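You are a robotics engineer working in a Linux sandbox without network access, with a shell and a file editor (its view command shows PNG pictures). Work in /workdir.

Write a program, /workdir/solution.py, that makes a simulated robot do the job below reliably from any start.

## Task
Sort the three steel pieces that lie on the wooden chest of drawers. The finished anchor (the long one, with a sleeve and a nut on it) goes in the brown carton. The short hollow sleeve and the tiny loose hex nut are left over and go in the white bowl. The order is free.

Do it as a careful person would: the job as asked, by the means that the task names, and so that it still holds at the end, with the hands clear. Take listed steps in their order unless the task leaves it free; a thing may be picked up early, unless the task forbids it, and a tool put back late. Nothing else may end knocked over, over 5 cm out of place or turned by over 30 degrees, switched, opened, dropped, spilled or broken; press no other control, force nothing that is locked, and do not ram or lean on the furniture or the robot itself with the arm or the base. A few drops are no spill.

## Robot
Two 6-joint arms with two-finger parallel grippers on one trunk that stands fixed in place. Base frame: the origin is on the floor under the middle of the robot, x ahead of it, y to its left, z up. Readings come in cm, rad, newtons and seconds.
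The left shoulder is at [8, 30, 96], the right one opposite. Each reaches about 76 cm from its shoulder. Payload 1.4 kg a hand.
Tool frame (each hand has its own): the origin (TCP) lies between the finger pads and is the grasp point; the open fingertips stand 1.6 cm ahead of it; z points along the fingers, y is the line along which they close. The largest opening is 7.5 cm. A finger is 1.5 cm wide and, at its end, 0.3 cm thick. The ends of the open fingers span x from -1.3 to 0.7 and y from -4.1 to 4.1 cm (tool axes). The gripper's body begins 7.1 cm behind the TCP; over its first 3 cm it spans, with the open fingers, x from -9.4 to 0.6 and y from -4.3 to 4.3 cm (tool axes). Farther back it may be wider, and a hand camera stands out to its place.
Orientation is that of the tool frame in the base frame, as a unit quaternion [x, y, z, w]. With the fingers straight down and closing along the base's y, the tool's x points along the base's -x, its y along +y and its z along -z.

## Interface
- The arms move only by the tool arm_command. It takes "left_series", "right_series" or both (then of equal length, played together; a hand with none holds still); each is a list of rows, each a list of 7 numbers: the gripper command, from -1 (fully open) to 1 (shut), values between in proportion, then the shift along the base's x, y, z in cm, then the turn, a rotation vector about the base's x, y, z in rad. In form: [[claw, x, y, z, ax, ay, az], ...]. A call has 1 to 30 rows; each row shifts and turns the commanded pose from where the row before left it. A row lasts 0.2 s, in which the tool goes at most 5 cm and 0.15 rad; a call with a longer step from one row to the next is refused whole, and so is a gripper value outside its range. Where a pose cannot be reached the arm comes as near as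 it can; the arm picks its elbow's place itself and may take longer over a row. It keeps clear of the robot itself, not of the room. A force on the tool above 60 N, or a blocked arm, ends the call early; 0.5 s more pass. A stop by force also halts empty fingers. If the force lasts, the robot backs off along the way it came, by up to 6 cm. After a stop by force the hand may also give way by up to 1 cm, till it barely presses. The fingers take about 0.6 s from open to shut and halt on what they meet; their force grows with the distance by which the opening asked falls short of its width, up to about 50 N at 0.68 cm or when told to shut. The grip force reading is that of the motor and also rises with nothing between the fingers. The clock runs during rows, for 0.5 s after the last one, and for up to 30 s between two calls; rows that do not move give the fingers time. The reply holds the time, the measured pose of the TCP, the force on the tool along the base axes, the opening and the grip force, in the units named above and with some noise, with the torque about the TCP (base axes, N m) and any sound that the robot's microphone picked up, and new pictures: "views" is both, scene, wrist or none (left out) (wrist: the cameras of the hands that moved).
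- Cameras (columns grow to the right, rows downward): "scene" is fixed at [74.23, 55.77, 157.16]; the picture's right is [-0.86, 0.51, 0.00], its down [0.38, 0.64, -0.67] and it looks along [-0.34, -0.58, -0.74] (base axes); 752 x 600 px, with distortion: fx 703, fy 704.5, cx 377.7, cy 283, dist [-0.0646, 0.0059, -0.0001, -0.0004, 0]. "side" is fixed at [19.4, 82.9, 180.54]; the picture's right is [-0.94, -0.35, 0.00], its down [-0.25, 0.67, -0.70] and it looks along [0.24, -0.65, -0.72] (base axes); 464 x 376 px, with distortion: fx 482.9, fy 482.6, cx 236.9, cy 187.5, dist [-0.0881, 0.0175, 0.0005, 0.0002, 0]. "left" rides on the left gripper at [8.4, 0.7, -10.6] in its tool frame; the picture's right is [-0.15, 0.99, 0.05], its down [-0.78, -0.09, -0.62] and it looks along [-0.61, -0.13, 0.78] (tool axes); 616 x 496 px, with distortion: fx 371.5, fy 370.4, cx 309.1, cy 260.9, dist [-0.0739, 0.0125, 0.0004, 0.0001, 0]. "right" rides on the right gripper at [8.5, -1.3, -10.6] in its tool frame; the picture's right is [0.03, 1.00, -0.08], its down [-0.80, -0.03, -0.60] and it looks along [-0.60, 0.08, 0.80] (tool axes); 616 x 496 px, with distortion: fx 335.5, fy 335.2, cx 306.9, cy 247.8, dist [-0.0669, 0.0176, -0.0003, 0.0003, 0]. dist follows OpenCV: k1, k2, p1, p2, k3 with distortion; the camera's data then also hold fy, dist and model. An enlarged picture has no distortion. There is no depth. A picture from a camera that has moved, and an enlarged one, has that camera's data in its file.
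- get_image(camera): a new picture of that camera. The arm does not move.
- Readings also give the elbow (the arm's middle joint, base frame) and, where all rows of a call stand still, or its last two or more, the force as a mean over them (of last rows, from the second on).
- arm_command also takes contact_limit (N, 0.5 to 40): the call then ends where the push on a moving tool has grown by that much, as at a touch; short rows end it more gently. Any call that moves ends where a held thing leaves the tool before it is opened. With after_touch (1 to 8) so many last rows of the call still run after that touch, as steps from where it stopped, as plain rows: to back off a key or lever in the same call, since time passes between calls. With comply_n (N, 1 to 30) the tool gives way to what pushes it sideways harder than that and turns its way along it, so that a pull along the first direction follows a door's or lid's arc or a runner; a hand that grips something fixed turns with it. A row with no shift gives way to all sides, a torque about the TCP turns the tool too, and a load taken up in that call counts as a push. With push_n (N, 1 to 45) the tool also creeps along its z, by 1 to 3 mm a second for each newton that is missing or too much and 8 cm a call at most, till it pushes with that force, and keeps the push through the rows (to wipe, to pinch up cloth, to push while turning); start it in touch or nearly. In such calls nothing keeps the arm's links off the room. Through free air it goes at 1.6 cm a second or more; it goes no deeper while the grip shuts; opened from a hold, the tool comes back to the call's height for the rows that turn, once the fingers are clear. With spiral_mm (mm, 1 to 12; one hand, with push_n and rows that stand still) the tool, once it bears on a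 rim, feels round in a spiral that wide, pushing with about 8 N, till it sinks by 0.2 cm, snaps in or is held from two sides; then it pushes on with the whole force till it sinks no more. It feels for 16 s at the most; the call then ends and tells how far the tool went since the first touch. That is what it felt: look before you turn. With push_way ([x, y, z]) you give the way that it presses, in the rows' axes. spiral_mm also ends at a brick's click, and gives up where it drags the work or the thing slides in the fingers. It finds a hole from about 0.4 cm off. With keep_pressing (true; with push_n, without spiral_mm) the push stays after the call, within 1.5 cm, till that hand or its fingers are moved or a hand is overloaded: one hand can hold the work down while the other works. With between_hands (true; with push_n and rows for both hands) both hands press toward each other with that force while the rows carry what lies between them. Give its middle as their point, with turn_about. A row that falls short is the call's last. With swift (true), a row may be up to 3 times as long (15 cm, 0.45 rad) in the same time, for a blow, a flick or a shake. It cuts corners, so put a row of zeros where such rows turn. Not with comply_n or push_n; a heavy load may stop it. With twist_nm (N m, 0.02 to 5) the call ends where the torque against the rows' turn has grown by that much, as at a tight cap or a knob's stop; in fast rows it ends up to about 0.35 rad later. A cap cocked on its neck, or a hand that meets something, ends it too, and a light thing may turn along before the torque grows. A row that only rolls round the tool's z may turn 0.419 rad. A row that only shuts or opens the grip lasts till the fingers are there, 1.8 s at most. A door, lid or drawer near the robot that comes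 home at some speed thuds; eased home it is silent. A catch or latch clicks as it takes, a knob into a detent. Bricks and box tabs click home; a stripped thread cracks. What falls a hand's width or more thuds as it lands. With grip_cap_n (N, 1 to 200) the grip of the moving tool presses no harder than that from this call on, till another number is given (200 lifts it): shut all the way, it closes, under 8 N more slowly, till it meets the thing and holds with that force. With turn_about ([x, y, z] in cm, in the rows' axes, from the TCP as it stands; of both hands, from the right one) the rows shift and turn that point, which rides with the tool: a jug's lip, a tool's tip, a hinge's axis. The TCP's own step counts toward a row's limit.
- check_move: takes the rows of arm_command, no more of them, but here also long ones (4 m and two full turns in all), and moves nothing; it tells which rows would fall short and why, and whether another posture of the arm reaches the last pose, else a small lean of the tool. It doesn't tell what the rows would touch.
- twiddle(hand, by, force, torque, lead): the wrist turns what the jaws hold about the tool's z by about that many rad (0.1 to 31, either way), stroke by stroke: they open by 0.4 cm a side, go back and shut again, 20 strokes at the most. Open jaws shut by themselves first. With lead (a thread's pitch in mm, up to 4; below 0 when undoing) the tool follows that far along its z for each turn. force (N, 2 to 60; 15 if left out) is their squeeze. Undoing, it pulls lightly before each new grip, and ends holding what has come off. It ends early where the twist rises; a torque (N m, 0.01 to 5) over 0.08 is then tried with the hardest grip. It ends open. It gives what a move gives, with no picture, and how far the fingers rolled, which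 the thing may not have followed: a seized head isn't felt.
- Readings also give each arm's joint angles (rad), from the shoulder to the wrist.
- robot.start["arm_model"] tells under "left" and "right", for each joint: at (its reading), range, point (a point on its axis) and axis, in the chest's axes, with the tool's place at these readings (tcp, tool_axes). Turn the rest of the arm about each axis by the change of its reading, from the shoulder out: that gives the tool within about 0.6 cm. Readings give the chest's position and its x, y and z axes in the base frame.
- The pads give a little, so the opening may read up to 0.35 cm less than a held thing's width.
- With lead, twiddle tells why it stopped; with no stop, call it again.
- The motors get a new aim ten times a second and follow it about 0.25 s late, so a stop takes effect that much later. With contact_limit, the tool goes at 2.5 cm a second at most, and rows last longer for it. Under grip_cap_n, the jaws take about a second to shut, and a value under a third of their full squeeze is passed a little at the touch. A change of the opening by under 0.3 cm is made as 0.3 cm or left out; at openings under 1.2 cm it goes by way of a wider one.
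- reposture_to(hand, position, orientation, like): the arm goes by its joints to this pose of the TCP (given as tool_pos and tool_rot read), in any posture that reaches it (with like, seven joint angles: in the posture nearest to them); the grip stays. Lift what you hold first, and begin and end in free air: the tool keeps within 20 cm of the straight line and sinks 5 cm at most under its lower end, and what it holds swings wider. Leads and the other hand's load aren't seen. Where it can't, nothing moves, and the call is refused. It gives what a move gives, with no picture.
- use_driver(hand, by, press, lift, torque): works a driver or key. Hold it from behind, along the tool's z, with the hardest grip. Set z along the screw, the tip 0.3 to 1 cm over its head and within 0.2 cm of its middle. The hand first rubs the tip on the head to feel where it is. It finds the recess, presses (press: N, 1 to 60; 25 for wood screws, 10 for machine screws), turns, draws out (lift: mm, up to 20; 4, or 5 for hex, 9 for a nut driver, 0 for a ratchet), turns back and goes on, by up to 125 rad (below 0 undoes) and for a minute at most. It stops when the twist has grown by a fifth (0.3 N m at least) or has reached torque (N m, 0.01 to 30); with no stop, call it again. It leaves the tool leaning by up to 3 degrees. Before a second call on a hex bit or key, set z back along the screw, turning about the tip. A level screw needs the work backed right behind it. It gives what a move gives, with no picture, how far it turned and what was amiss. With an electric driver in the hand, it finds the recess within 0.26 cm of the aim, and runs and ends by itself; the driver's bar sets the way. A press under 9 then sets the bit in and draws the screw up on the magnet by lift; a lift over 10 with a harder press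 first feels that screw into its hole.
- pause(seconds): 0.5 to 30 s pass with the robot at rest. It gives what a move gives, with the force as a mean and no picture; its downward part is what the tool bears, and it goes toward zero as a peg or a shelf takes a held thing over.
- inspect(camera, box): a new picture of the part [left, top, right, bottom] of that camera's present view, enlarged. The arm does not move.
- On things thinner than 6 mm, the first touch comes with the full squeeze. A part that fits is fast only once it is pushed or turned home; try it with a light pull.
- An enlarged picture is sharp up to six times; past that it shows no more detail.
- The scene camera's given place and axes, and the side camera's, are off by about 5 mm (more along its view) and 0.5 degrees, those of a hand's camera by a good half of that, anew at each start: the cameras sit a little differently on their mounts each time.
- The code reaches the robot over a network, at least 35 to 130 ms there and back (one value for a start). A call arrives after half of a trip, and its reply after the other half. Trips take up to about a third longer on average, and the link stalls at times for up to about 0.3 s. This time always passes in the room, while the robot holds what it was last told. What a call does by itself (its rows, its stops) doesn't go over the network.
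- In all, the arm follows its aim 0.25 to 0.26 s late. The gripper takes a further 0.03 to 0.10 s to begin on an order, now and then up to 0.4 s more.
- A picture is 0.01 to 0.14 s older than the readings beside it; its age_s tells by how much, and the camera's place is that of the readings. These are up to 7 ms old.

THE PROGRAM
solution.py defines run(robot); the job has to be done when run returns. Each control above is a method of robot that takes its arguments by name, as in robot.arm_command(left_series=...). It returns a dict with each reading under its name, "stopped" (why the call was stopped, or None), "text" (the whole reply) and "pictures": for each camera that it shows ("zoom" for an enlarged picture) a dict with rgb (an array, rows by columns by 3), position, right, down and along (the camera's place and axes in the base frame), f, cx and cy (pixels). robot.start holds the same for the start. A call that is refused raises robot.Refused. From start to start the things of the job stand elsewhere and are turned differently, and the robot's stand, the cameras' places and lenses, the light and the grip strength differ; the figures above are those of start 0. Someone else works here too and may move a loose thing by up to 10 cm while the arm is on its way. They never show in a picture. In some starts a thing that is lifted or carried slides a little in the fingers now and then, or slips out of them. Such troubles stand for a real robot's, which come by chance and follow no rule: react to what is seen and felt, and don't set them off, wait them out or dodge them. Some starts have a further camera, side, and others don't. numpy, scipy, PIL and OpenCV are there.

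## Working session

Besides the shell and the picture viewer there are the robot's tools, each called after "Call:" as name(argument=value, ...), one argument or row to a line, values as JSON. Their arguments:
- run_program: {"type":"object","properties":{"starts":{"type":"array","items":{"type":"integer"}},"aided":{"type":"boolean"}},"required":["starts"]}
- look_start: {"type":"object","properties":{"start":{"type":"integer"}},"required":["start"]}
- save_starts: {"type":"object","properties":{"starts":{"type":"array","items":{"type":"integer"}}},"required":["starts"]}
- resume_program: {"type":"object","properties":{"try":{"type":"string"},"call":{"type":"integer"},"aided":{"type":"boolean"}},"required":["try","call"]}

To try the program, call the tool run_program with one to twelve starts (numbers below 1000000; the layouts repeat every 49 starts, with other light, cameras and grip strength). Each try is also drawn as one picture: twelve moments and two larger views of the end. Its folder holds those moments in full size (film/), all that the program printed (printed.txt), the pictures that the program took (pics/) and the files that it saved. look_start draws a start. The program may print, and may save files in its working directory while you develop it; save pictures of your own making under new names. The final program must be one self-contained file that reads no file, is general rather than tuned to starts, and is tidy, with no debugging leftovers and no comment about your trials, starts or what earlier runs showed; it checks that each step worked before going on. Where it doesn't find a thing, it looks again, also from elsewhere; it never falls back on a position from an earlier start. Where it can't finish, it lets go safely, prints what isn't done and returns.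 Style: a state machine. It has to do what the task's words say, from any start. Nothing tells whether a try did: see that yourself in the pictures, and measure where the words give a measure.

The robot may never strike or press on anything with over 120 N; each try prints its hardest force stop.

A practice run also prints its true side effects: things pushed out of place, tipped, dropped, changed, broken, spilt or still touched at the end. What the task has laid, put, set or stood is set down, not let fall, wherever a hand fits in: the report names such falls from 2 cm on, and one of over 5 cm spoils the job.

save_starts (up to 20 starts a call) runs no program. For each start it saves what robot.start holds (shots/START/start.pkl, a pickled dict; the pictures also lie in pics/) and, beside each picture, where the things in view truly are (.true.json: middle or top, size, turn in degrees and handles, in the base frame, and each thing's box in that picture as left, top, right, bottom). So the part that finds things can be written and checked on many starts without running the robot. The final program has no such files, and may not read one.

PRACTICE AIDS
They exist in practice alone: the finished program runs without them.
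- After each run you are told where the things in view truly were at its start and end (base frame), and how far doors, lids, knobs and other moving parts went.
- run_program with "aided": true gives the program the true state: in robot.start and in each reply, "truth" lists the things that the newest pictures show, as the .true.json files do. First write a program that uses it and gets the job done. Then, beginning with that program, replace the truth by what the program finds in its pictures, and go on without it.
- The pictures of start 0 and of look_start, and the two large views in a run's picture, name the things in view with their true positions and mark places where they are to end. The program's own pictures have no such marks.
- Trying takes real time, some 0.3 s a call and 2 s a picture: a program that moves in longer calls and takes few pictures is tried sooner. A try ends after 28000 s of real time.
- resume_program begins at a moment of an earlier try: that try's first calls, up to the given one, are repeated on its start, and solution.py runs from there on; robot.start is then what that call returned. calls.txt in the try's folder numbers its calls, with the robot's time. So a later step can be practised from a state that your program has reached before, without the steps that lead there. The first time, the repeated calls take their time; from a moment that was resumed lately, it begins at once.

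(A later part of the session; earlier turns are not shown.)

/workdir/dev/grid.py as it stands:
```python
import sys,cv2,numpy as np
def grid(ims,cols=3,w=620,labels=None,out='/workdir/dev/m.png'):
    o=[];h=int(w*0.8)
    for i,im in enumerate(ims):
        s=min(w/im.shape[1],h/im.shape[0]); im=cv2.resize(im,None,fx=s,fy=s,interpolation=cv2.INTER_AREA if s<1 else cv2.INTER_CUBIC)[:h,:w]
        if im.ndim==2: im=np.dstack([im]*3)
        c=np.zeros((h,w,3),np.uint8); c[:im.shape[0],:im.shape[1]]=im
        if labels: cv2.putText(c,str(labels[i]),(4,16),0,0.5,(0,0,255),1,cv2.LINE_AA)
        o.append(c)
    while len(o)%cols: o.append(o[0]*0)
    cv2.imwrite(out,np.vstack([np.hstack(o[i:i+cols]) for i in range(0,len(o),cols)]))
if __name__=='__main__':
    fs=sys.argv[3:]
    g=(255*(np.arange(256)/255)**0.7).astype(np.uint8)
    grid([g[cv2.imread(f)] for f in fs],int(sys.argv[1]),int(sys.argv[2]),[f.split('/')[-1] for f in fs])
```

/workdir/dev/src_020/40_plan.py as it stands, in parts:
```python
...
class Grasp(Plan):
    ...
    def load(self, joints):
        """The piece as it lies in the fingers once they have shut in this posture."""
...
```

```bash
cd /workdir/dev && for r in 164 166; do ls ../runs/023_start$r/pics | grep zoom.png | tr '\n' ' '; echo; done; python - <<'E'
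import glob,json,cv2,numpy as np
from grid import grid
ims=[];lab=[]
for r in (164,166):
    fs=sorted(glob.glob(f'/workdir/runs/023_start{r}/pics/*_zoom.png'))
    p0=json.load(open(f'/workdir/runs/023_start{r}/pics/000_scene.json'))['position']
    fs=[f for f in fs if np.allclose(json.load(open(f[:-3]+'json'))['position'],p0,atol=1)][5:9]
    ims+=[cv2.imread(f) for f in fs]; lab+=[f'{r} '+f.split('/')[-1] for f in fs]
grid(ims,4,360,lab)
E
```

```text
004_zoom.png 005_zoom.png 006_zoom.png 007_zoom.png 008_zoom.png 009_zoom.png 022_zoom.png 023_zoom.png 028_zoom.png 029_zoom.png 051_zoom.png 053_zoom.png 083_zoom.png 084_zoom.png 089_zoom.png 090_zoom.png 113_zoom.png 114_zoom.png 141_zoom.png 142_zoom.png 146_zoom.png 148_zoom.png 168_zoom.png 169_zoom.png 191_zoom.png 193_zoom.png 
004_zoom.png 005_zoom.png 006_zoom.png 007_zoom.png 008_zoom.png 009_zoom.png 022_zoom.png 023_zoom.png 028_zoom.png 029_zoom.png 034_zoom.png 035_zoom.png 060_zoom.png 061_zoom.png 087_zoom.png 088_zoom.png 093_zoom.png 094_zoom.png 116_zoom.png 117_zoom.png 142_zoom.png 143_zoom.png 148_zoom.png 149_zoom.png 170_zoom.png 171_zoom.png 197_zoom.png 198_zoom.png 
```

View /workdir/dev/m.png

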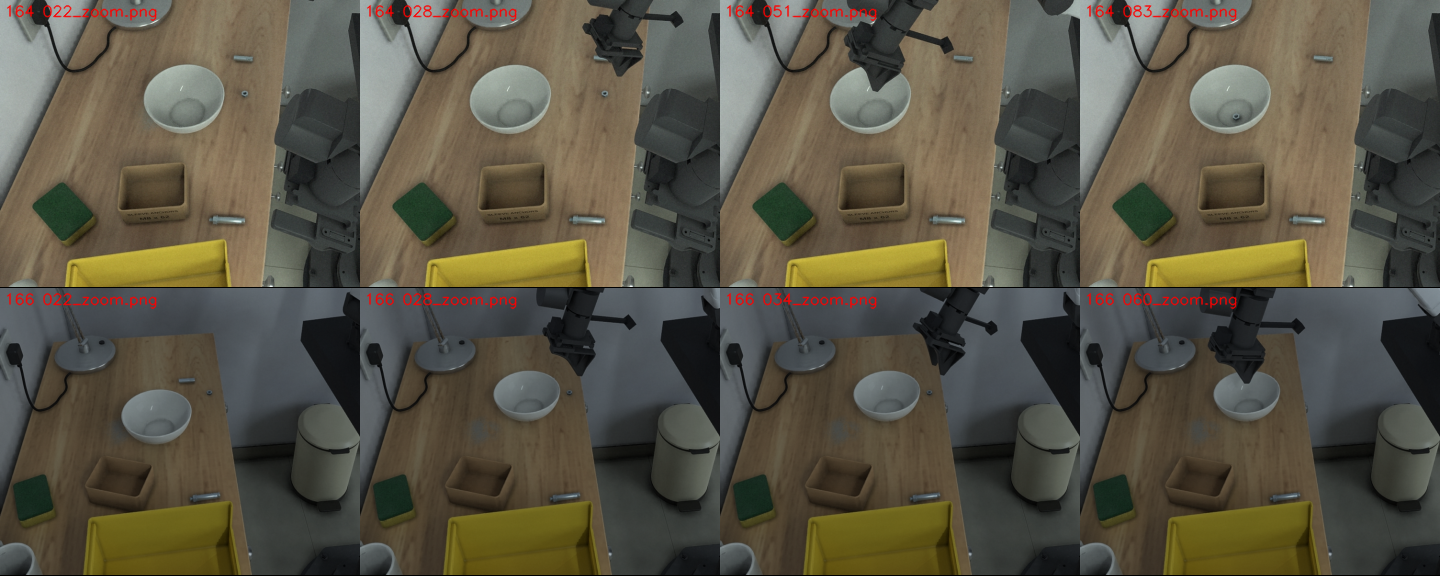

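```bash
cd /workdir/dev && cat > seq.py <<'E'
import glob,json,cv2,sys,numpy as np
from grid import grid
r=sys.argv[1]
fs=sorted(glob.glob(f'/workdir/runs/{r}/pics/*_zoom.png'))
p0=json.load(open(f'/workdir/runs/{r}/pics/000_scene.json'))['position']
fs=[f for f in fs if np.allclose(json.load(open(f[:-3]+'json'))['position'],p0,atol=1)][4:]
grid([cv2.imread(f) for f in fs],4,330,[f.split('/')[-1] for f in fs])
E
python seq.py 023_start164
```

```text
(no output)
```

View /workdir/dev/m.png

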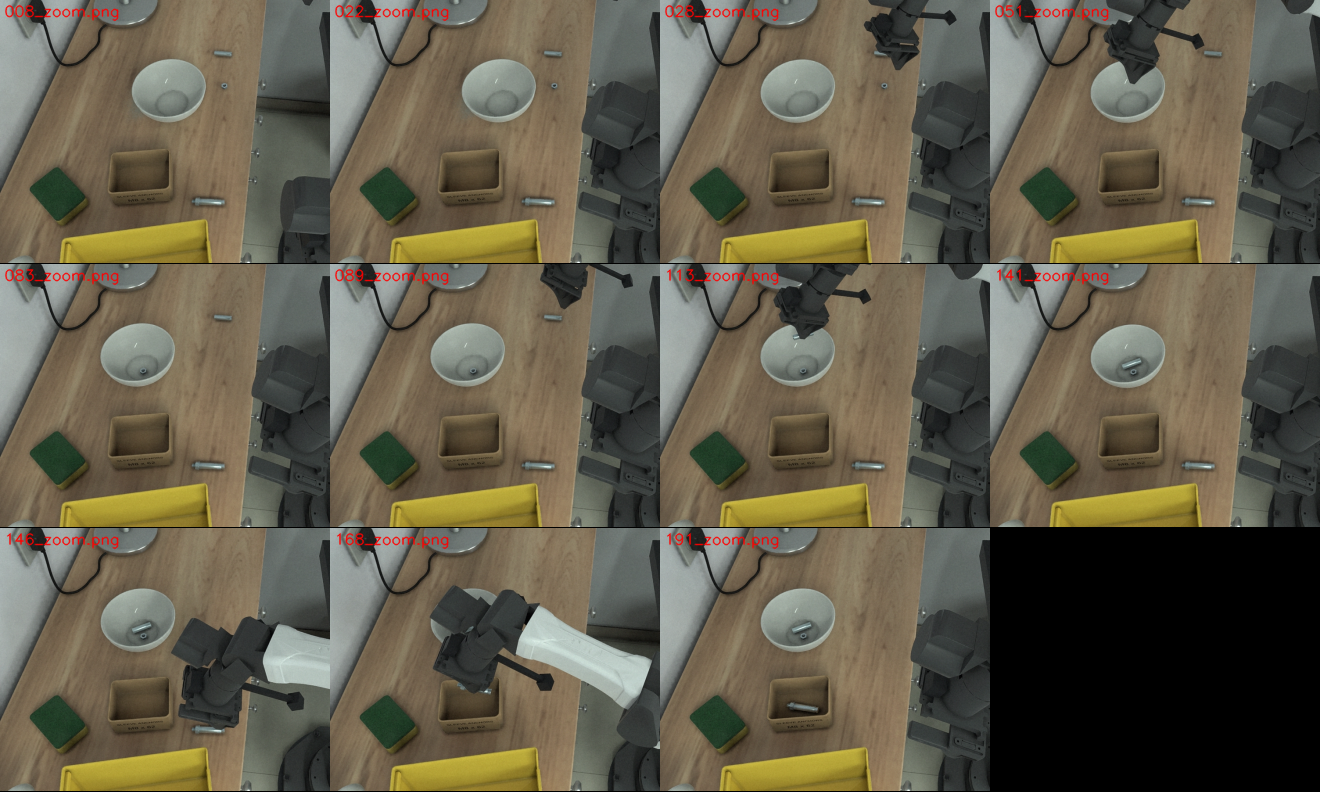

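```bash
cd /workdir && md5sum solution.py && cp solution.py dev/final_023.py
```

```text
150ad897f12f91f6767a7583a934571e  solution.py
```

Call:
run_program(
  starts=[37,38,39,40,41,42,43,44,45,46,47,48],
)

```text
start 37: the program ran to its end; ended at 241 s after 160 calls; force stops 0; side effects: none; picture: runs/024_start37/film.png
truly, at the start (base frame, cm): finished anchor middle [45.5, 18.9, 91.3], turned -90.0 degrees; packing carton middle [66.4, 13.4, 93.3], turned -48.0 degrees; anchor sleeve middle [47.4, -21.0, 91.1], turned -90.0 degrees; cereal bowl middle [70.2, -6.5, 94.2], turned 1.0 degrees; hex nut middle [47.7, -9.5, 90.9], turned -159.0 degrees; parts bin middle [59.0, 36.2, 97.3], turned -88.0 degrees; top chest drawer middle [55.8, 2.1, 76.9], slid to 0.0 (shut 0.0, open 39.2); desk lamp switch middle [72.2, -40.0, 92.8], slid to -0.0 (shut 0.0, open 0.2); desk lamp middle [66.8, -32.7, 114.5], turned -110.0 degrees
truly, at the end (base frame, cm): finished anchor middle [68.3, 13.5, 91.7], turned 59.0 degrees; packing carton middle [66.6, 13.4, 93.3], turned -47.0 degrees; anchor sleeve middle [70.7, -9.3, 92.0], turned -60.0 degrees; cereal bowl middle [69.7, -7.4, 94.2], turned 0.0 degrees; hex nut middle [71.8, -7.2, 91.7], turned -159.0 degrees; parts bin middle [59.0, 36.2, 97.3], turned -88.0 degrees; desk lamp middle [66.8, -32.7, 114.5], turned -110.0 degrees
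truly, parts that move: top chest drawer slides from 0 (shut) to 392 (open) mm: 0 at the start, 0 to 0 on the way, 0 at the end; desk lamp switch slides from 0 (shut) to 2 (open) mm: -0 at the start, -0 to -0 on the way, -0 at the end; second chest drawer slides from 0 (shut) to 392 (open) mm: 0 at the start, 0 to 0 on the way, 0 at the end
Done: the anchor is in the carton, the sleeve and the nut are in the bowl.

start 38: the program ran to its end; ended at 244 s after 168 calls; force stops 0; side effects: none; picture: runs/024_start38/film.png
truly, at the start (base frame, cm): finished anchor middle [41.7, 20.5, 90.7], turned -84.0 degrees; packing carton middle [53.9, 16.8, 92.8], turned -20.0 degrees; anchor sleeve middle [47.8, -19.0, 90.6], turned -84.0 degrees; cereal bowl middle [57.7, -2.5, 93.4], turned -163.0 degrees; hex nut middle [41.3, -17.9, 90.3], turned 93.0 degrees; parts bin middle [50.6, 35.6, 96.6], turned -67.0 degrees; top chest drawer middle [53.7, 4.9, 76.4], slid to 0.0 (shut 0.0, open 39.2); desk lamp switch middle [74.5, -35.1, 92.3], slid to -0.0 (shut 0.0, open 0.2); desk lamp middle [68.4, -28.5, 113.9], turned -104.0 degrees
truly, at the end (base frame, cm): finished anchor middle [54.2, 16.6, 91.1], turned -98.0 degrees; packing carton middle [54.1, 17.1, 92.8], turned -21.0 degrees; anchor sleeve middle [57.9, -3.1, 91.4], turned -60.0 degrees; cereal bowl middle [58.0, -1.6, 93.4], turned -165.0 degrees; hex nut middle [57.1, -0.2, 91.1], turned 86.0 degrees; parts bin middle [50.6, 35.6, 96.6], turned -67.0 degrees; desk lamp middle [68.4, -28.5, 113.9], turned -104.0 degrees
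truly, parts that move: top chest drawer slides from 0 (shut) to 392 (open) mm: 0 at the start, 0 to 0 on the way, 0 at the end; desk lamp switch slides from 0 (shut) to 2 (open) mm: -0 at the start, -0 to -0 on the way, -0 at the end; second chest drawer slides from 0 (shut) to 392 (open) mm: 0 at the start, 0 to 0 on the way, 0 at the end
Done: the anchor is in the carton, the sleeve and the nut are in the bowl.

start 39: the program ran to its end; ended at 258 s after 177 calls; force stops 0; side effects: none; picture: runs/024_start39/film.png
truly, at the start (base frame, cm): finished anchor middle [51.3, 21.9, 83.3], turned -85.0 degrees; packing carton middle [68.6, 22.7, 85.2], turned -26.0 degrees; anchor sleeve middle [56.4, -14.4, 83.2], turned -85.0 degrees; cereal bowl middle [67.2, 2.7, 85.7], turned 0.0 degrees; hex nut middle [50.8, -11.4, 83.0], turned 93.0 degrees; parts bin middle [60.2, 41.1, 88.8], turned -79.0 degrees; top chest drawer middle [62.1, 7.4, 70.2], slid to 0.0 (shut 0.0, open 35.9); desk lamp middle [75.1, -23.4, 104.6], turned -105.0 degrees; desk lamp switch middle [80.6, -29.6, 84.8], slid to -0.0 (shut 0.0, open 0.2); mug middle [79.8, 44.7, 87.5], turned -120.0 degrees; sponge middle [83.3, 23.5, 84.2]
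truly, at the end (base frame, cm): finished anchor middle [69.0, 22.6, 83.7], turned -108.0 degrees; packing carton middle [69.1, 23.2, 85.2], turned -26.0 degrees; anchor sleeve middle [67.8, 2.2, 84.0], turned -63.0 degrees; cereal bowl middle [67.1, 2.7, 85.7], turned -1.0 degrees; hex nut middle [66.6, 4.3, 83.7], turned 88.0 degrees; parts bin middle [60.2, 41.1, 88.8], turned -79.0 degrees
truly, parts that move: top chest drawer slides from 0 (shut) to 359 (open) mm: 0 at the start, 0 to 0 on the way, 0 at the end; desk lamp switch slides from 0 (shut) to 2 (open) mm: -0 at the start, -0 to -0 on the way, -0 at the end; second chest drawer slides from 0 (shut) to 359 (open) mm: 0 at the start, 0 to 0 on the way, 0 at the end
Done: the anchor is in the carton, the sleeve and the nut are in the bowl.

start 40: the program ran to its end; ended at 271 s after 180 calls; force stops 0; side effects: none; picture: runs/024_start40/film.png
truly, at the start (base frame, cm): finished anchor middle [44.6, 12.5, 80.9], turned -92.0 degrees; packing carton middle [61.3, 8.8, 82.7], turned 40.0 degrees; anchor sleeve middle [45.0, -23.0, 80.8], turned -92.0 degrees; cereal bowl middle [49.7, -8.4, 83.3], turned -175.0 degrees; hex nut middle [38.8, -19.9, 80.5], turned -57.0 degrees; parts bin middle [51.9, 28.8, 85.7], turned -93.0 degrees; desk lamp middle [61.8, -34.0, 101.5], turned -112.0 degrees; mug middle [74.5, 26.0, 84.7], turned -125.0 degrees; desk lamp switch middle [66.3, -40.6, 82.3], slid to -0.0 (shut 0.0, open 0.2); top chest drawer middle [53.2, -2.8, 68.2], slid to 0.0 (shut 0.0, open 34.8); sponge middle [74.8, 7.8, 81.8]
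truly, at the end (base frame, cm): finished anchor middle [61.7, 9.4, 81.2], turned 117.0 degrees; packing carton middle [61.3, 8.8, 82.7], turned 40.0 degrees; anchor sleeve middle [50.3, -9.6, 81.5], turned -63.0 degrees; cereal bowl middle [49.7, -8.5, 83.3], turned -175.0 degrees; hex nut middle [48.8, -7.7, 81.2], turned -35.0 degrees; parts bin middle [51.9, 28.8, 85.7], turned -93.0 degrees; desk lamp middle [61.8, -34.0, 101.5], turned -112.0 degrees
truly, parts that move: desk lamp switch slides from 0 (shut) to 2 (open) mm: -0 at the start, -0 to -0 on the way, -0 at the end; top chest drawer slides from 0 (shut) to 348 (open) mm: 0 at the start, 0 to 0 on the way, 0 at the end; second chest drawer slides from 0 (shut) to 348 (open) mm: 0 at the start, 0 to 0 on the way, 0 at the end
Done: the anchor is in the carton, the sleeve and the nut are in the bowl.

start 41: the program ran to its end; ended at 245 s after 171 calls; force stops 0; side effects: none; picture: runs/024_start41/film.png
truly, at the start (base frame, cm): finished anchor middle [44.2, 18.4, 90.1], turned -89.0 degrees; packing carton middle [58.7, 13.6, 92.1], turned 12.0 degrees; anchor sleeve middle [46.9, -20.8, 89.9], turned -89.0 degrees; cereal bowl middle [58.4, -5.9, 93.0], turned -21.0 degrees; hex nut middle [39.6, -17.4, 89.7], turned -174.0 degrees; parts bin middle [55.3, 39.9, 95.3], turned -89.0 degrees; top chest drawer middle [54.7, 2.0, 76.0], slid to 0.0 (shut 0.0, open 38.5); desk lamp middle [66.3, -31.9, 112.9], turned -109.0 degrees; desk lamp switch middle [71.8, -38.9, 91.6], slid to -0.0 (shut 0.0, open 0.2)
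truly, at the end (base frame, cm): finished anchor middle [58.6, 13.6, 90.5], turned -97.0 degrees; packing carton middle [58.7, 13.6, 92.1], turned 12.0 degrees; anchor sleeve middle [59.4, -7.7, 90.8], turned -60.0 degrees; cereal bowl middle [58.4, -6.0, 93.0], turned -21.0 degrees; hex nut middle [58.2, -4.7, 90.5], turned -155.0 degrees; parts bin middle [55.3, 39.9, 95.3], turned -89.0 degrees; desk lamp middle [66.3, -31.9, 112.9], turned -109.0 degrees
truly, parts that move: top chest drawer slides from 0 (shut) to 385 (open) mm: 0 at the start, 0 to 0 on the way, 0 at the end; desk lamp switch slides from 0 (shut) to 2 (open) mm: -0 at the start, -0 to -0 on the way, -0 at the end; second chest drawer slides from 0 (shut) to 385 (open) mm: 0 at the start, 0 to 0 on the way, 0 at the end
Done: the anchor is in the carton, the sleeve and the nut are in the bowl.

start 42: the program ran to its end; ended at 237 s after 170 calls; force stops 0; side effects: none; picture: runs/024_start42/film.png
truly, at the start (base frame, cm): finished anchor middle [44.0, 16.5, 90.6], turned -85.0 degrees; packing carton middle [57.2, 8.1, 92.5], turned -130.0 degrees; anchor sleeve middle [49.7, -23.1, 90.4], turned -85.0 degrees; cereal bowl middle [58.2, -9.7, 93.6], turned -101.0 degrees; hex nut middle [47.3, -13.5, 90.2], turned 84.0 degrees; parts bin middle [57.5, 33.6, 96.3], turned -60.0 degrees; top chest drawer middle [55.9, 0.7, 76.2], slid to 0.0 (shut 0.0, open 39.2)
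truly, at the end (base frame, cm): finished anchor middle [57.9, 7.8, 91.0], turned -58.0 degrees; packing carton middle [57.0, 8.5, 92.5], turned -130.0 degrees; anchor sleeve middle [57.9, -10.5, 91.3], turned -71.0 degrees; cereal bowl middle [58.3, -9.6, 93.6], turned -101.0 degrees; hex nut middle [57.8, -8.5, 91.1], turned 79.0 degrees; parts bin middle [57.5, 33.6, 96.3], turned -60.0 degrees
truly, parts that move: top chest drawer slides from 0 (shut) to 392 (open) mm: 0 at the start, 0 to 0 on the way, 0 at the end; desk lamp switch slides from 0 (shut) to 2 (open) mm: -0 at the start, -0 to -0 on the way, -0 at the end; second chest drawer slides from 0 (shut) to 392 (open) mm: 0 at the start, 0 to 0 on the way, 0 at the end
Done: the anchor is in the carton, the sleeve and the nut are in the bowl.

start 43: the program ran to its end; ended at 254 s after 175 calls; force stops 0; side effects: none; picture: runs/024_start43/film.png
truly, at the start (base frame, cm): finished anchor middle [47.7, 15.6, 82.1], turned -84.0 degrees; packing carton middle [65.7, 7.9, 84.0], turned -33.0 degrees; anchor sleeve middle [53.5, -19.8, 82.0], turned -84.0 degrees; cereal bowl middle [62.5, -7.5, 84.7], turned -82.0 degrees; hex nut middle [49.4, -12.0, 81.7], turned 116.0 degrees; parts bin middle [59.1, 30.9, 87.1], turned -123.0 degrees; desk lamp middle [72.0, -28.2, 102.9], turned -104.0 degrees; desk lamp switch middle [77.6, -34.1, 83.5], slid to -0.0 (shut 0.0, open 0.2); top chest drawer middle [58.6, 1.7, 69.2], slid to 0.0 (shut 0.0, open 35.2); mug middle [78.1, 36.9, 86.2], turned -78.0 degrees; sponge middle [78.8, 23.5, 83.0]
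truly, at the end (base frame, cm): finished anchor middle [66.0, 7.8, 82.5], turned -112.0 degrees; packing carton middle [65.9, 8.2, 84.0], turned -33.0 degrees; anchor sleeve middle [63.4, -8.2, 82.8], turned -68.0 degrees; cereal bowl middle [63.0, -6.9, 84.7], turned -82.0 degrees; hex nut middle [62.7, -5.2, 82.5], turned 113.0 degrees; parts bin middle [59.1, 30.9, 87.1], turned -123.0 degrees
truly, parts that move: desk lamp switch slides from 0 (shut) to 2 (open) mm: -0 at the start, -0 to -0 on the way, -0 at the end; top chest drawer slides from 0 (shut) to 352 (open) mm: 0 at the start, 0 to 0 on the way, 0 at the end; second chest drawer slides from 0 (shut) to 352 (open) mm: 0 at the start, 0 to 0 on the way, 0 at the end
Done: the anchor is in the carton, the sleeve and the nut are in the bowl.

start 44: the program ran to its end; ended at 239 s after 167 calls; force stops 0; side effects: none; picture: runs/024_start44/film.png
truly, at the start (base frame, cm): finished anchor middle [49.4, 7.1, 82.1], turned -92.0 degrees; packing carton middle [66.1, 4.1, 83.9], turned 117.0 degrees; anchor sleeve middle [50.3, -29.2, 82.0], turned -92.0 degrees; cereal bowl middle [63.0, -12.3, 84.9], turned 80.0 degrees; hex nut middle [45.1, -22.3, 81.7], turned 156.0 degrees; parts bin middle [61.0, 23.4, 87.6], turned -86.0 degrees; desk lamp middle [67.7, -40.2, 103.2], turned -112.0 degrees; top chest drawer middle [58.4, -8.4, 69.1], slid to 0.0 (shut 0.0, open 35.6); desk lamp switch middle [72.5, -46.9, 83.5], slid to -0.0 (shut 0.0, open 0.2); mug middle [81.5, 26.5, 85.9], turned -103.0 degrees; desk lamp cord middle [83.9, -25.8, 85.1]
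truly, at the end (base frame, cm): finished anchor middle [65.3, 4.4, 82.4], turned -116.0 degrees; packing carton middle [65.5, 4.7, 83.9], turned 112.0 degrees; anchor sleeve middle [63.5, -13.1, 82.8], turned -79.0 degrees; cereal bowl middle [63.0, -11.9, 84.9], turned 80.0 degrees; hex nut middle [62.8, -10.5, 82.5], turned 162.0 degrees; parts bin middle [61.0, 23.4, 87.6], turned -86.0 degrees
truly, parts that move: top chest drawer slides from 0 (shut) to 356 (open) mm: 0 at the start, 0 to 0 on the way, 0 at the end; desk lamp switch slides from 0 (shut) to 2 (open) mm: -0 at the start, -0 to -0 on the way, -0 at the end; second chest drawer slides from 0 (shut) to 356 (open) mm: 0 at the start, 0 to 0 on the way, 0 at the end
Done: the anchor is in the carton, the sleeve and the nut are in the bowl.

start 45: the program ran to its end; ended at 245 s after 170 calls; force stops 0; side effects: none; picture: runs/024_start45/film.png
truly, at the start (base frame, cm): finished anchor middle [48.0, 11.2, 90.8], turned -97.0 degrees; packing carton middle [64.3, 8.8, 92.9], turned 145.0 degrees; anchor sleeve middle [45.5, -28.5, 90.7], turned -97.0 degrees; cereal bowl middle [61.1, -14.1, 93.9], turned 14.0 degrees; hex nut middle [41.1, -19.6, 90.4], turned 56.0 degrees; parts bin middle [62.8, 29.5, 96.2], turned -97.0 degrees; top chest drawer middle [56.4, -6.6, 76.5], slid to 0.0 (shut 0.0, open 39.0); desk lamp middle [63.5, -42.2, 113.9], turned -117.0 degrees; desk lamp switch middle [68.0, -50.0, 92.4], slid to -0.0 (shut 0.0, open 0.2)
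truly, at the end (base frame, cm): finished anchor middle [65.6, 8.4, 91.2], turned -112.0 degrees; packing carton middle [64.3, 8.8, 92.9], turned 145.0 degrees; anchor sleeve middle [61.6, -15.2, 91.6], turned -69.0 degrees; cereal bowl middle [61.6, -13.8, 93.9], turned 13.0 degrees; hex nut middle [62.1, -12.4, 91.3], turned 55.0 degrees; parts bin middle [62.8, 29.5, 96.2], turned -97.0 degrees; desk lamp middle [63.5, -42.2, 113.9], turned -117.0 degrees
truly, parts that move: top chest drawer slides from 0 (shut) to 390 (open) mm: 0 at the start, 0 to 0 on the way, 0 at the end; desk lamp switch slides from 0 (shut) to 2 (open) mm: -0 at the start, -0 to -0 on the way, -0 at the end; second chest drawer slides from 0 (shut) to 390 (open) mm: 0 at the start, 0 to 0 on the way, 0 at the end
Done: the anchor is in the carton, the sleeve and the nut are in the bowl.

start 46: the program ran to its end; ended at 245 s after 171 calls; force stops 0; side effects: none; picture: runs/024_start46/film.png
truly, at the start (base frame, cm): finished anchor middle [45.3, 17.9, 92.3], turned -92.0 degrees; packing carton middle [58.3, 13.2, 94.3], turned -17.0 degrees; anchor sleeve middle [45.8, -22.7, 92.1], turned -92.0 degrees; cereal bowl middle [55.4, -8.0, 95.0], turned 89.0 degrees; hex nut middle [41.7, -16.2, 91.9], turned -166.0 degrees; parts bin middle [59.9, 33.9, 98.1], turned -127.0 degrees; top chest drawer middle [55.2, 0.4, 77.7], slid to 0.0 (shut 0.0, open 39.8); desk lamp middle [65.1, -35.3, 115.9], turned -112.0 degrees; desk lamp switch middle [70.4, -42.9, 93.9], slid to -0.0 (shut 0.0, open 0.2)
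truly, at the end (base frame, cm): finished anchor middle [58.8, 12.8, 92.7], turned -99.0 degrees; packing carton middle [58.4, 13.4, 94.3], turned -17.0 degrees; anchor sleeve middle [55.4, -8.8, 93.0], turned -63.0 degrees; cereal bowl middle [55.5, -7.8, 95.0], turned 88.0 degrees; hex nut middle [55.5, -6.3, 92.7], turned -157.0 degrees; parts bin middle [59.9, 33.9, 98.1], turned -127.0 degrees; desk lamp middle [65.1, -35.3, 115.9], turned -112.0 degrees
truly, parts that move: top chest drawer slides from 0 (shut) to 398 (open) mm: 0 at the start, 0 to 0 on the way, 0 at the end; desk lamp switch slides from 0 (shut) to 2 (open) mm: -0 at the start, -0 to -0 on the way, -0 at the end; second chest drawer slides from 0 (shut) to 398 (open) mm: 0 at the start, 0 to 0 on the way, 0 at the end
Done: the anchor is in the carton, the sleeve and the nut are in the bowl.

start 47: the program ran to its end; ended at 276 s after 184 calls; force stops 0; side effects: none; picture: runs/024_start47/film.png
truly, at the start (base frame, cm): finished anchor middle [52.3, 6.3, 83.5], turned -95.0 degrees; packing carton middle [65.2, 5.0, 85.4], turned -24.0 degrees; anchor sleeve middle [51.1, -30.4, 83.4], turned -95.0 degrees; cereal bowl middle [62.0, -16.6, 86.1], turned 153.0 degrees; hex nut middle [47.4, -25.1, 83.2], turned 125.0 degrees; parts bin middle [64.2, 22.9, 88.8], turned -99.0 degrees; top chest drawer middle [60.6, -9.9, 70.4], slid to 0.0 (shut 0.0, open 35.9); desk lamp middle [67.9, -42.6, 104.8], turned -115.0 degrees; desk lamp switch middle [72.3, -49.6, 85.0], slid to -0.0 (shut 0.0, open 0.2)
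truly, at the end (base frame, cm): finished anchor middle [65.1, 5.2, 83.9], turned -103.0 degrees; packing carton middle [65.3, 5.2, 85.4], turned -24.0 degrees; anchor sleeve middle [62.6, -17.4, 84.2], turned -77.0 degrees; cereal bowl middle [62.9, -16.3, 86.1], turned 152.0 degrees; hex nut middle [62.4, -14.9, 83.9], turned 137.0 degrees; parts bin middle [64.2, 22.9, 88.8], turned -99.0 degrees
truly, parts that move: top chest drawer slides from 0 (shut) to 359 (open) mm: 0 at the start, 0 to 0 on the way, 0 at the end; desk lamp switch slides from 0 (shut) to 2 (open) mm: -0 at the start, -0 to -0 on the way, -0 at the end; second chest drawer slides from 0 (shut) to 359 (open) mm: 0 at the start, 0 to 0 on the way, 0 at the end
Done: the anchor is in the carton, the sleeve and the nut are in the bowl.

start 48: the program ran to its end; ended at 264 s after 182 calls; force stops 0; side effects: none; picture: runs/024_start48/film.png
truly, at the start (base frame, cm): finished anchor middle [52.8, 11.7, 80.4], turned -91.0 degrees; packing carton middle [62.0, 10.1, 82.3], turned -83.0 degrees; anchor sleeve middle [53.8, -23.6, 80.3], turned -91.0 degrees; cereal bowl middle [64.7, -12.8, 82.9], turned -170.0 degrees; hex nut middle [52.5, -13.9, 80.1], turned -47.0 degrees; parts bin middle [65.9, 25.6, 85.6], turned -101.0 degrees; desk lamp middle [70.7, -34.2, 101.0], turned -111.0 degrees; desk lamp switch middle [75.4, -40.7, 81.8], slid to -0.0 (shut 0.0, open 0.2); top chest drawer middle [61.6, -3.3, 67.8], slid to 0.0 (shut 0.0, open 34.6); mug middle [83.9, 29.1, 84.3], turned -118.0 degrees
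truly, at the end (base frame, cm): finished anchor middle [61.8, 9.9, 80.8], turned -123.0 degrees; packing carton middle [62.0, 10.1, 82.3], turned -83.0 degrees; anchor sleeve middle [65.9, -13.8, 81.1], turned -71.0 degrees; cereal bowl middle [65.2, -12.8, 82.9], turned -170.0 degrees; hex nut middle [65.0, -11.6, 80.8], turned -46.0 degrees
truly, parts that move: desk lamp switch slides from 0 (shut) to 2 (open) mm: -0 at the start, -0 to -0 on the way, -0 at the end; top chest drawer slides from 0 (shut) to 346 (open) mm: 0 at the start, 0 to 0 on the way, 0 at the end; second chest drawer slides from 0 (shut) to 346 (open) mm: 0 at the start, 0 to 0 on the way, 0 at the end
Done: the anchor is in the carton, the sleeve and the nut are in the bowl.
```

```bash
cd /workdir/dev && python - <<'E'
import glob,json,cv2,numpy as np
from grid import grid
ims=[];lab=[]
g=(255*(np.arange(256)/255)**0.75).astype(np.uint8)
for r in range(37,49):
    fs=sorted(glob.glob(f'/workdir/runs/024_start{r}/pics/*_zoom.png'))
    p0=json.load(open(f'/workdir/runs/024_start{r}/pics/000_scene.json'))['position']
    f=[f for f in fs if np.allclose(json.load(open(f[:-3]+'json'))['position'],p0,atol=1)][-1]
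    ims.append(g[cv2.imread(f)]); lab.append(r)
grid(ims,4,440,lab)
E
cd /workdir; md5sum solution.py; grep -nE 'open\(|pickle|truth|imwrite|imread|TODO|debug|start [0-9]|earlier' solution.py; grep -n 'print(' solution.py; grep -nE '^(import|from) ' solution.py; cat runs/02[34]_*/printed.txt | sort | uniq -c; grep -n '#' solution.py | grep -v -- '-----'
```

```text
150ad897f12f91f6767a7583a934571e  solution.py
1229:                print(f"{state.name}: {trouble}")
1233:            print(f"Not done: the {name} is not known to be in the {self.destination(name)}.")
1235:            print("Done: the anchor is in the carton, the sleeve and the nut are in the bowl.")
10:import copy
11:from collections import Counter, namedtuple
12:from contextlib import suppress
13:from enum import Enum, auto
14:from functools import cached_property
16:import cv2
17:import numpy as np
18:from scipy.optimize import least_squares
19:from scipy.spatial.transform import Rotation
     24 Done: the anchor is in the carton, the sleeve and the nut are in the bowl.
22:USUAL_HEIGHT = 86.0  # the sizes of things are given for a chest of this height and scale with it
30:# Geometry and image helpers
114:# Pictures, and where they were taken from
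131:        # Colours count from that of the wood, which is the commonest warm one.
317:        squeeze = np.array([1, 0.5])  # a match is less sharp along the grain
369:# The containers and obstacles
506:    LEAST_SCORE = 0.35  # nothing else is yellow, and it may stand half out of sight
523:    CENTRE = 1.09  # height of the sphere's centre over that of the rim
552:    SHADE = (((-20.7, 7.5, 35.0), 7.8), ((-16.0, 5.8, 40.0), 6.0))  # spheres, in the chest's axes
575:# The steel pieces, and the room as a whole
721:# The arms
725:SQUEEZE = 18  # newtons
726:TIP = np.array([0.55, 0.0, 1.55])  # tool axes: between those corners of the fingers that lie lowest
728:Load = namedtuple("Load", "beads radius")  # a held piece, as a row of spheres in the tool's axes
774:        self.low[2] = 0.2  # the elbow stays bent
902:        red = np.max([view.log[..., 0] for view in views], 0)  # only the fingers are dark in all
921:        share = gap * -ray[2] / (ray[2] ** 2 + 9)  # a flat ray tells little
987:# Planning
1065:            if rise == 0:  # the neighbour has given way by then, and the fingers have to shut
1070:        total += 100 * (0.5 - self.postures(choices, self.NEAR)[:, 2]).clip(0) ** 2  # bent elbow
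1179:# The job
1182:# Postures high before the chest: the turn toward the middle, then shoulder, elbow and wrist.
1190:ASIDE = {"nut": 1.3, "sleeve": -1.2, "anchor": 0.0}  # the nut and the sleeve lie side by side
1267:        if abs(along) < piece.size[0]:  # seen end-on, its ends are hard to place
1407:        arm.move(arm.shifted(arm.aim, 0.3 * UP))  # eases the pressure on the top
1478:                self.to_do.remove(self.name)  # CHOOSE takes it up again if it lies outside
```

View /workdir/dev/m.png

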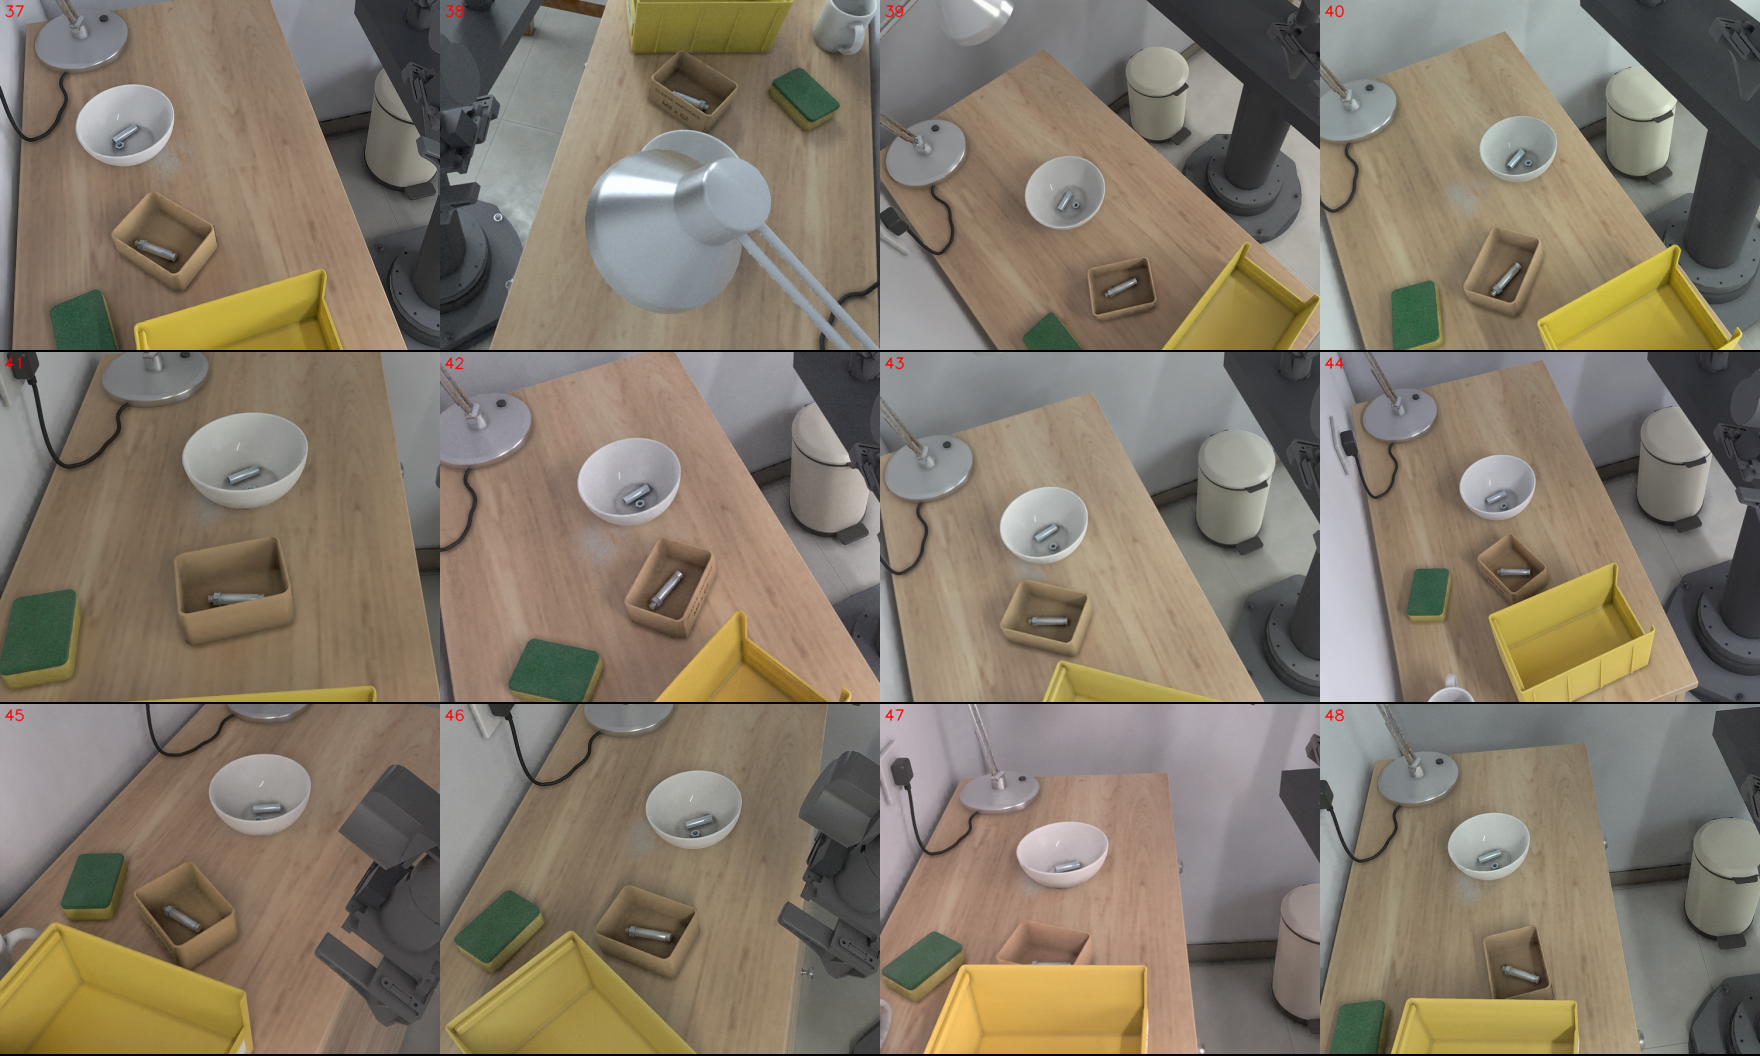

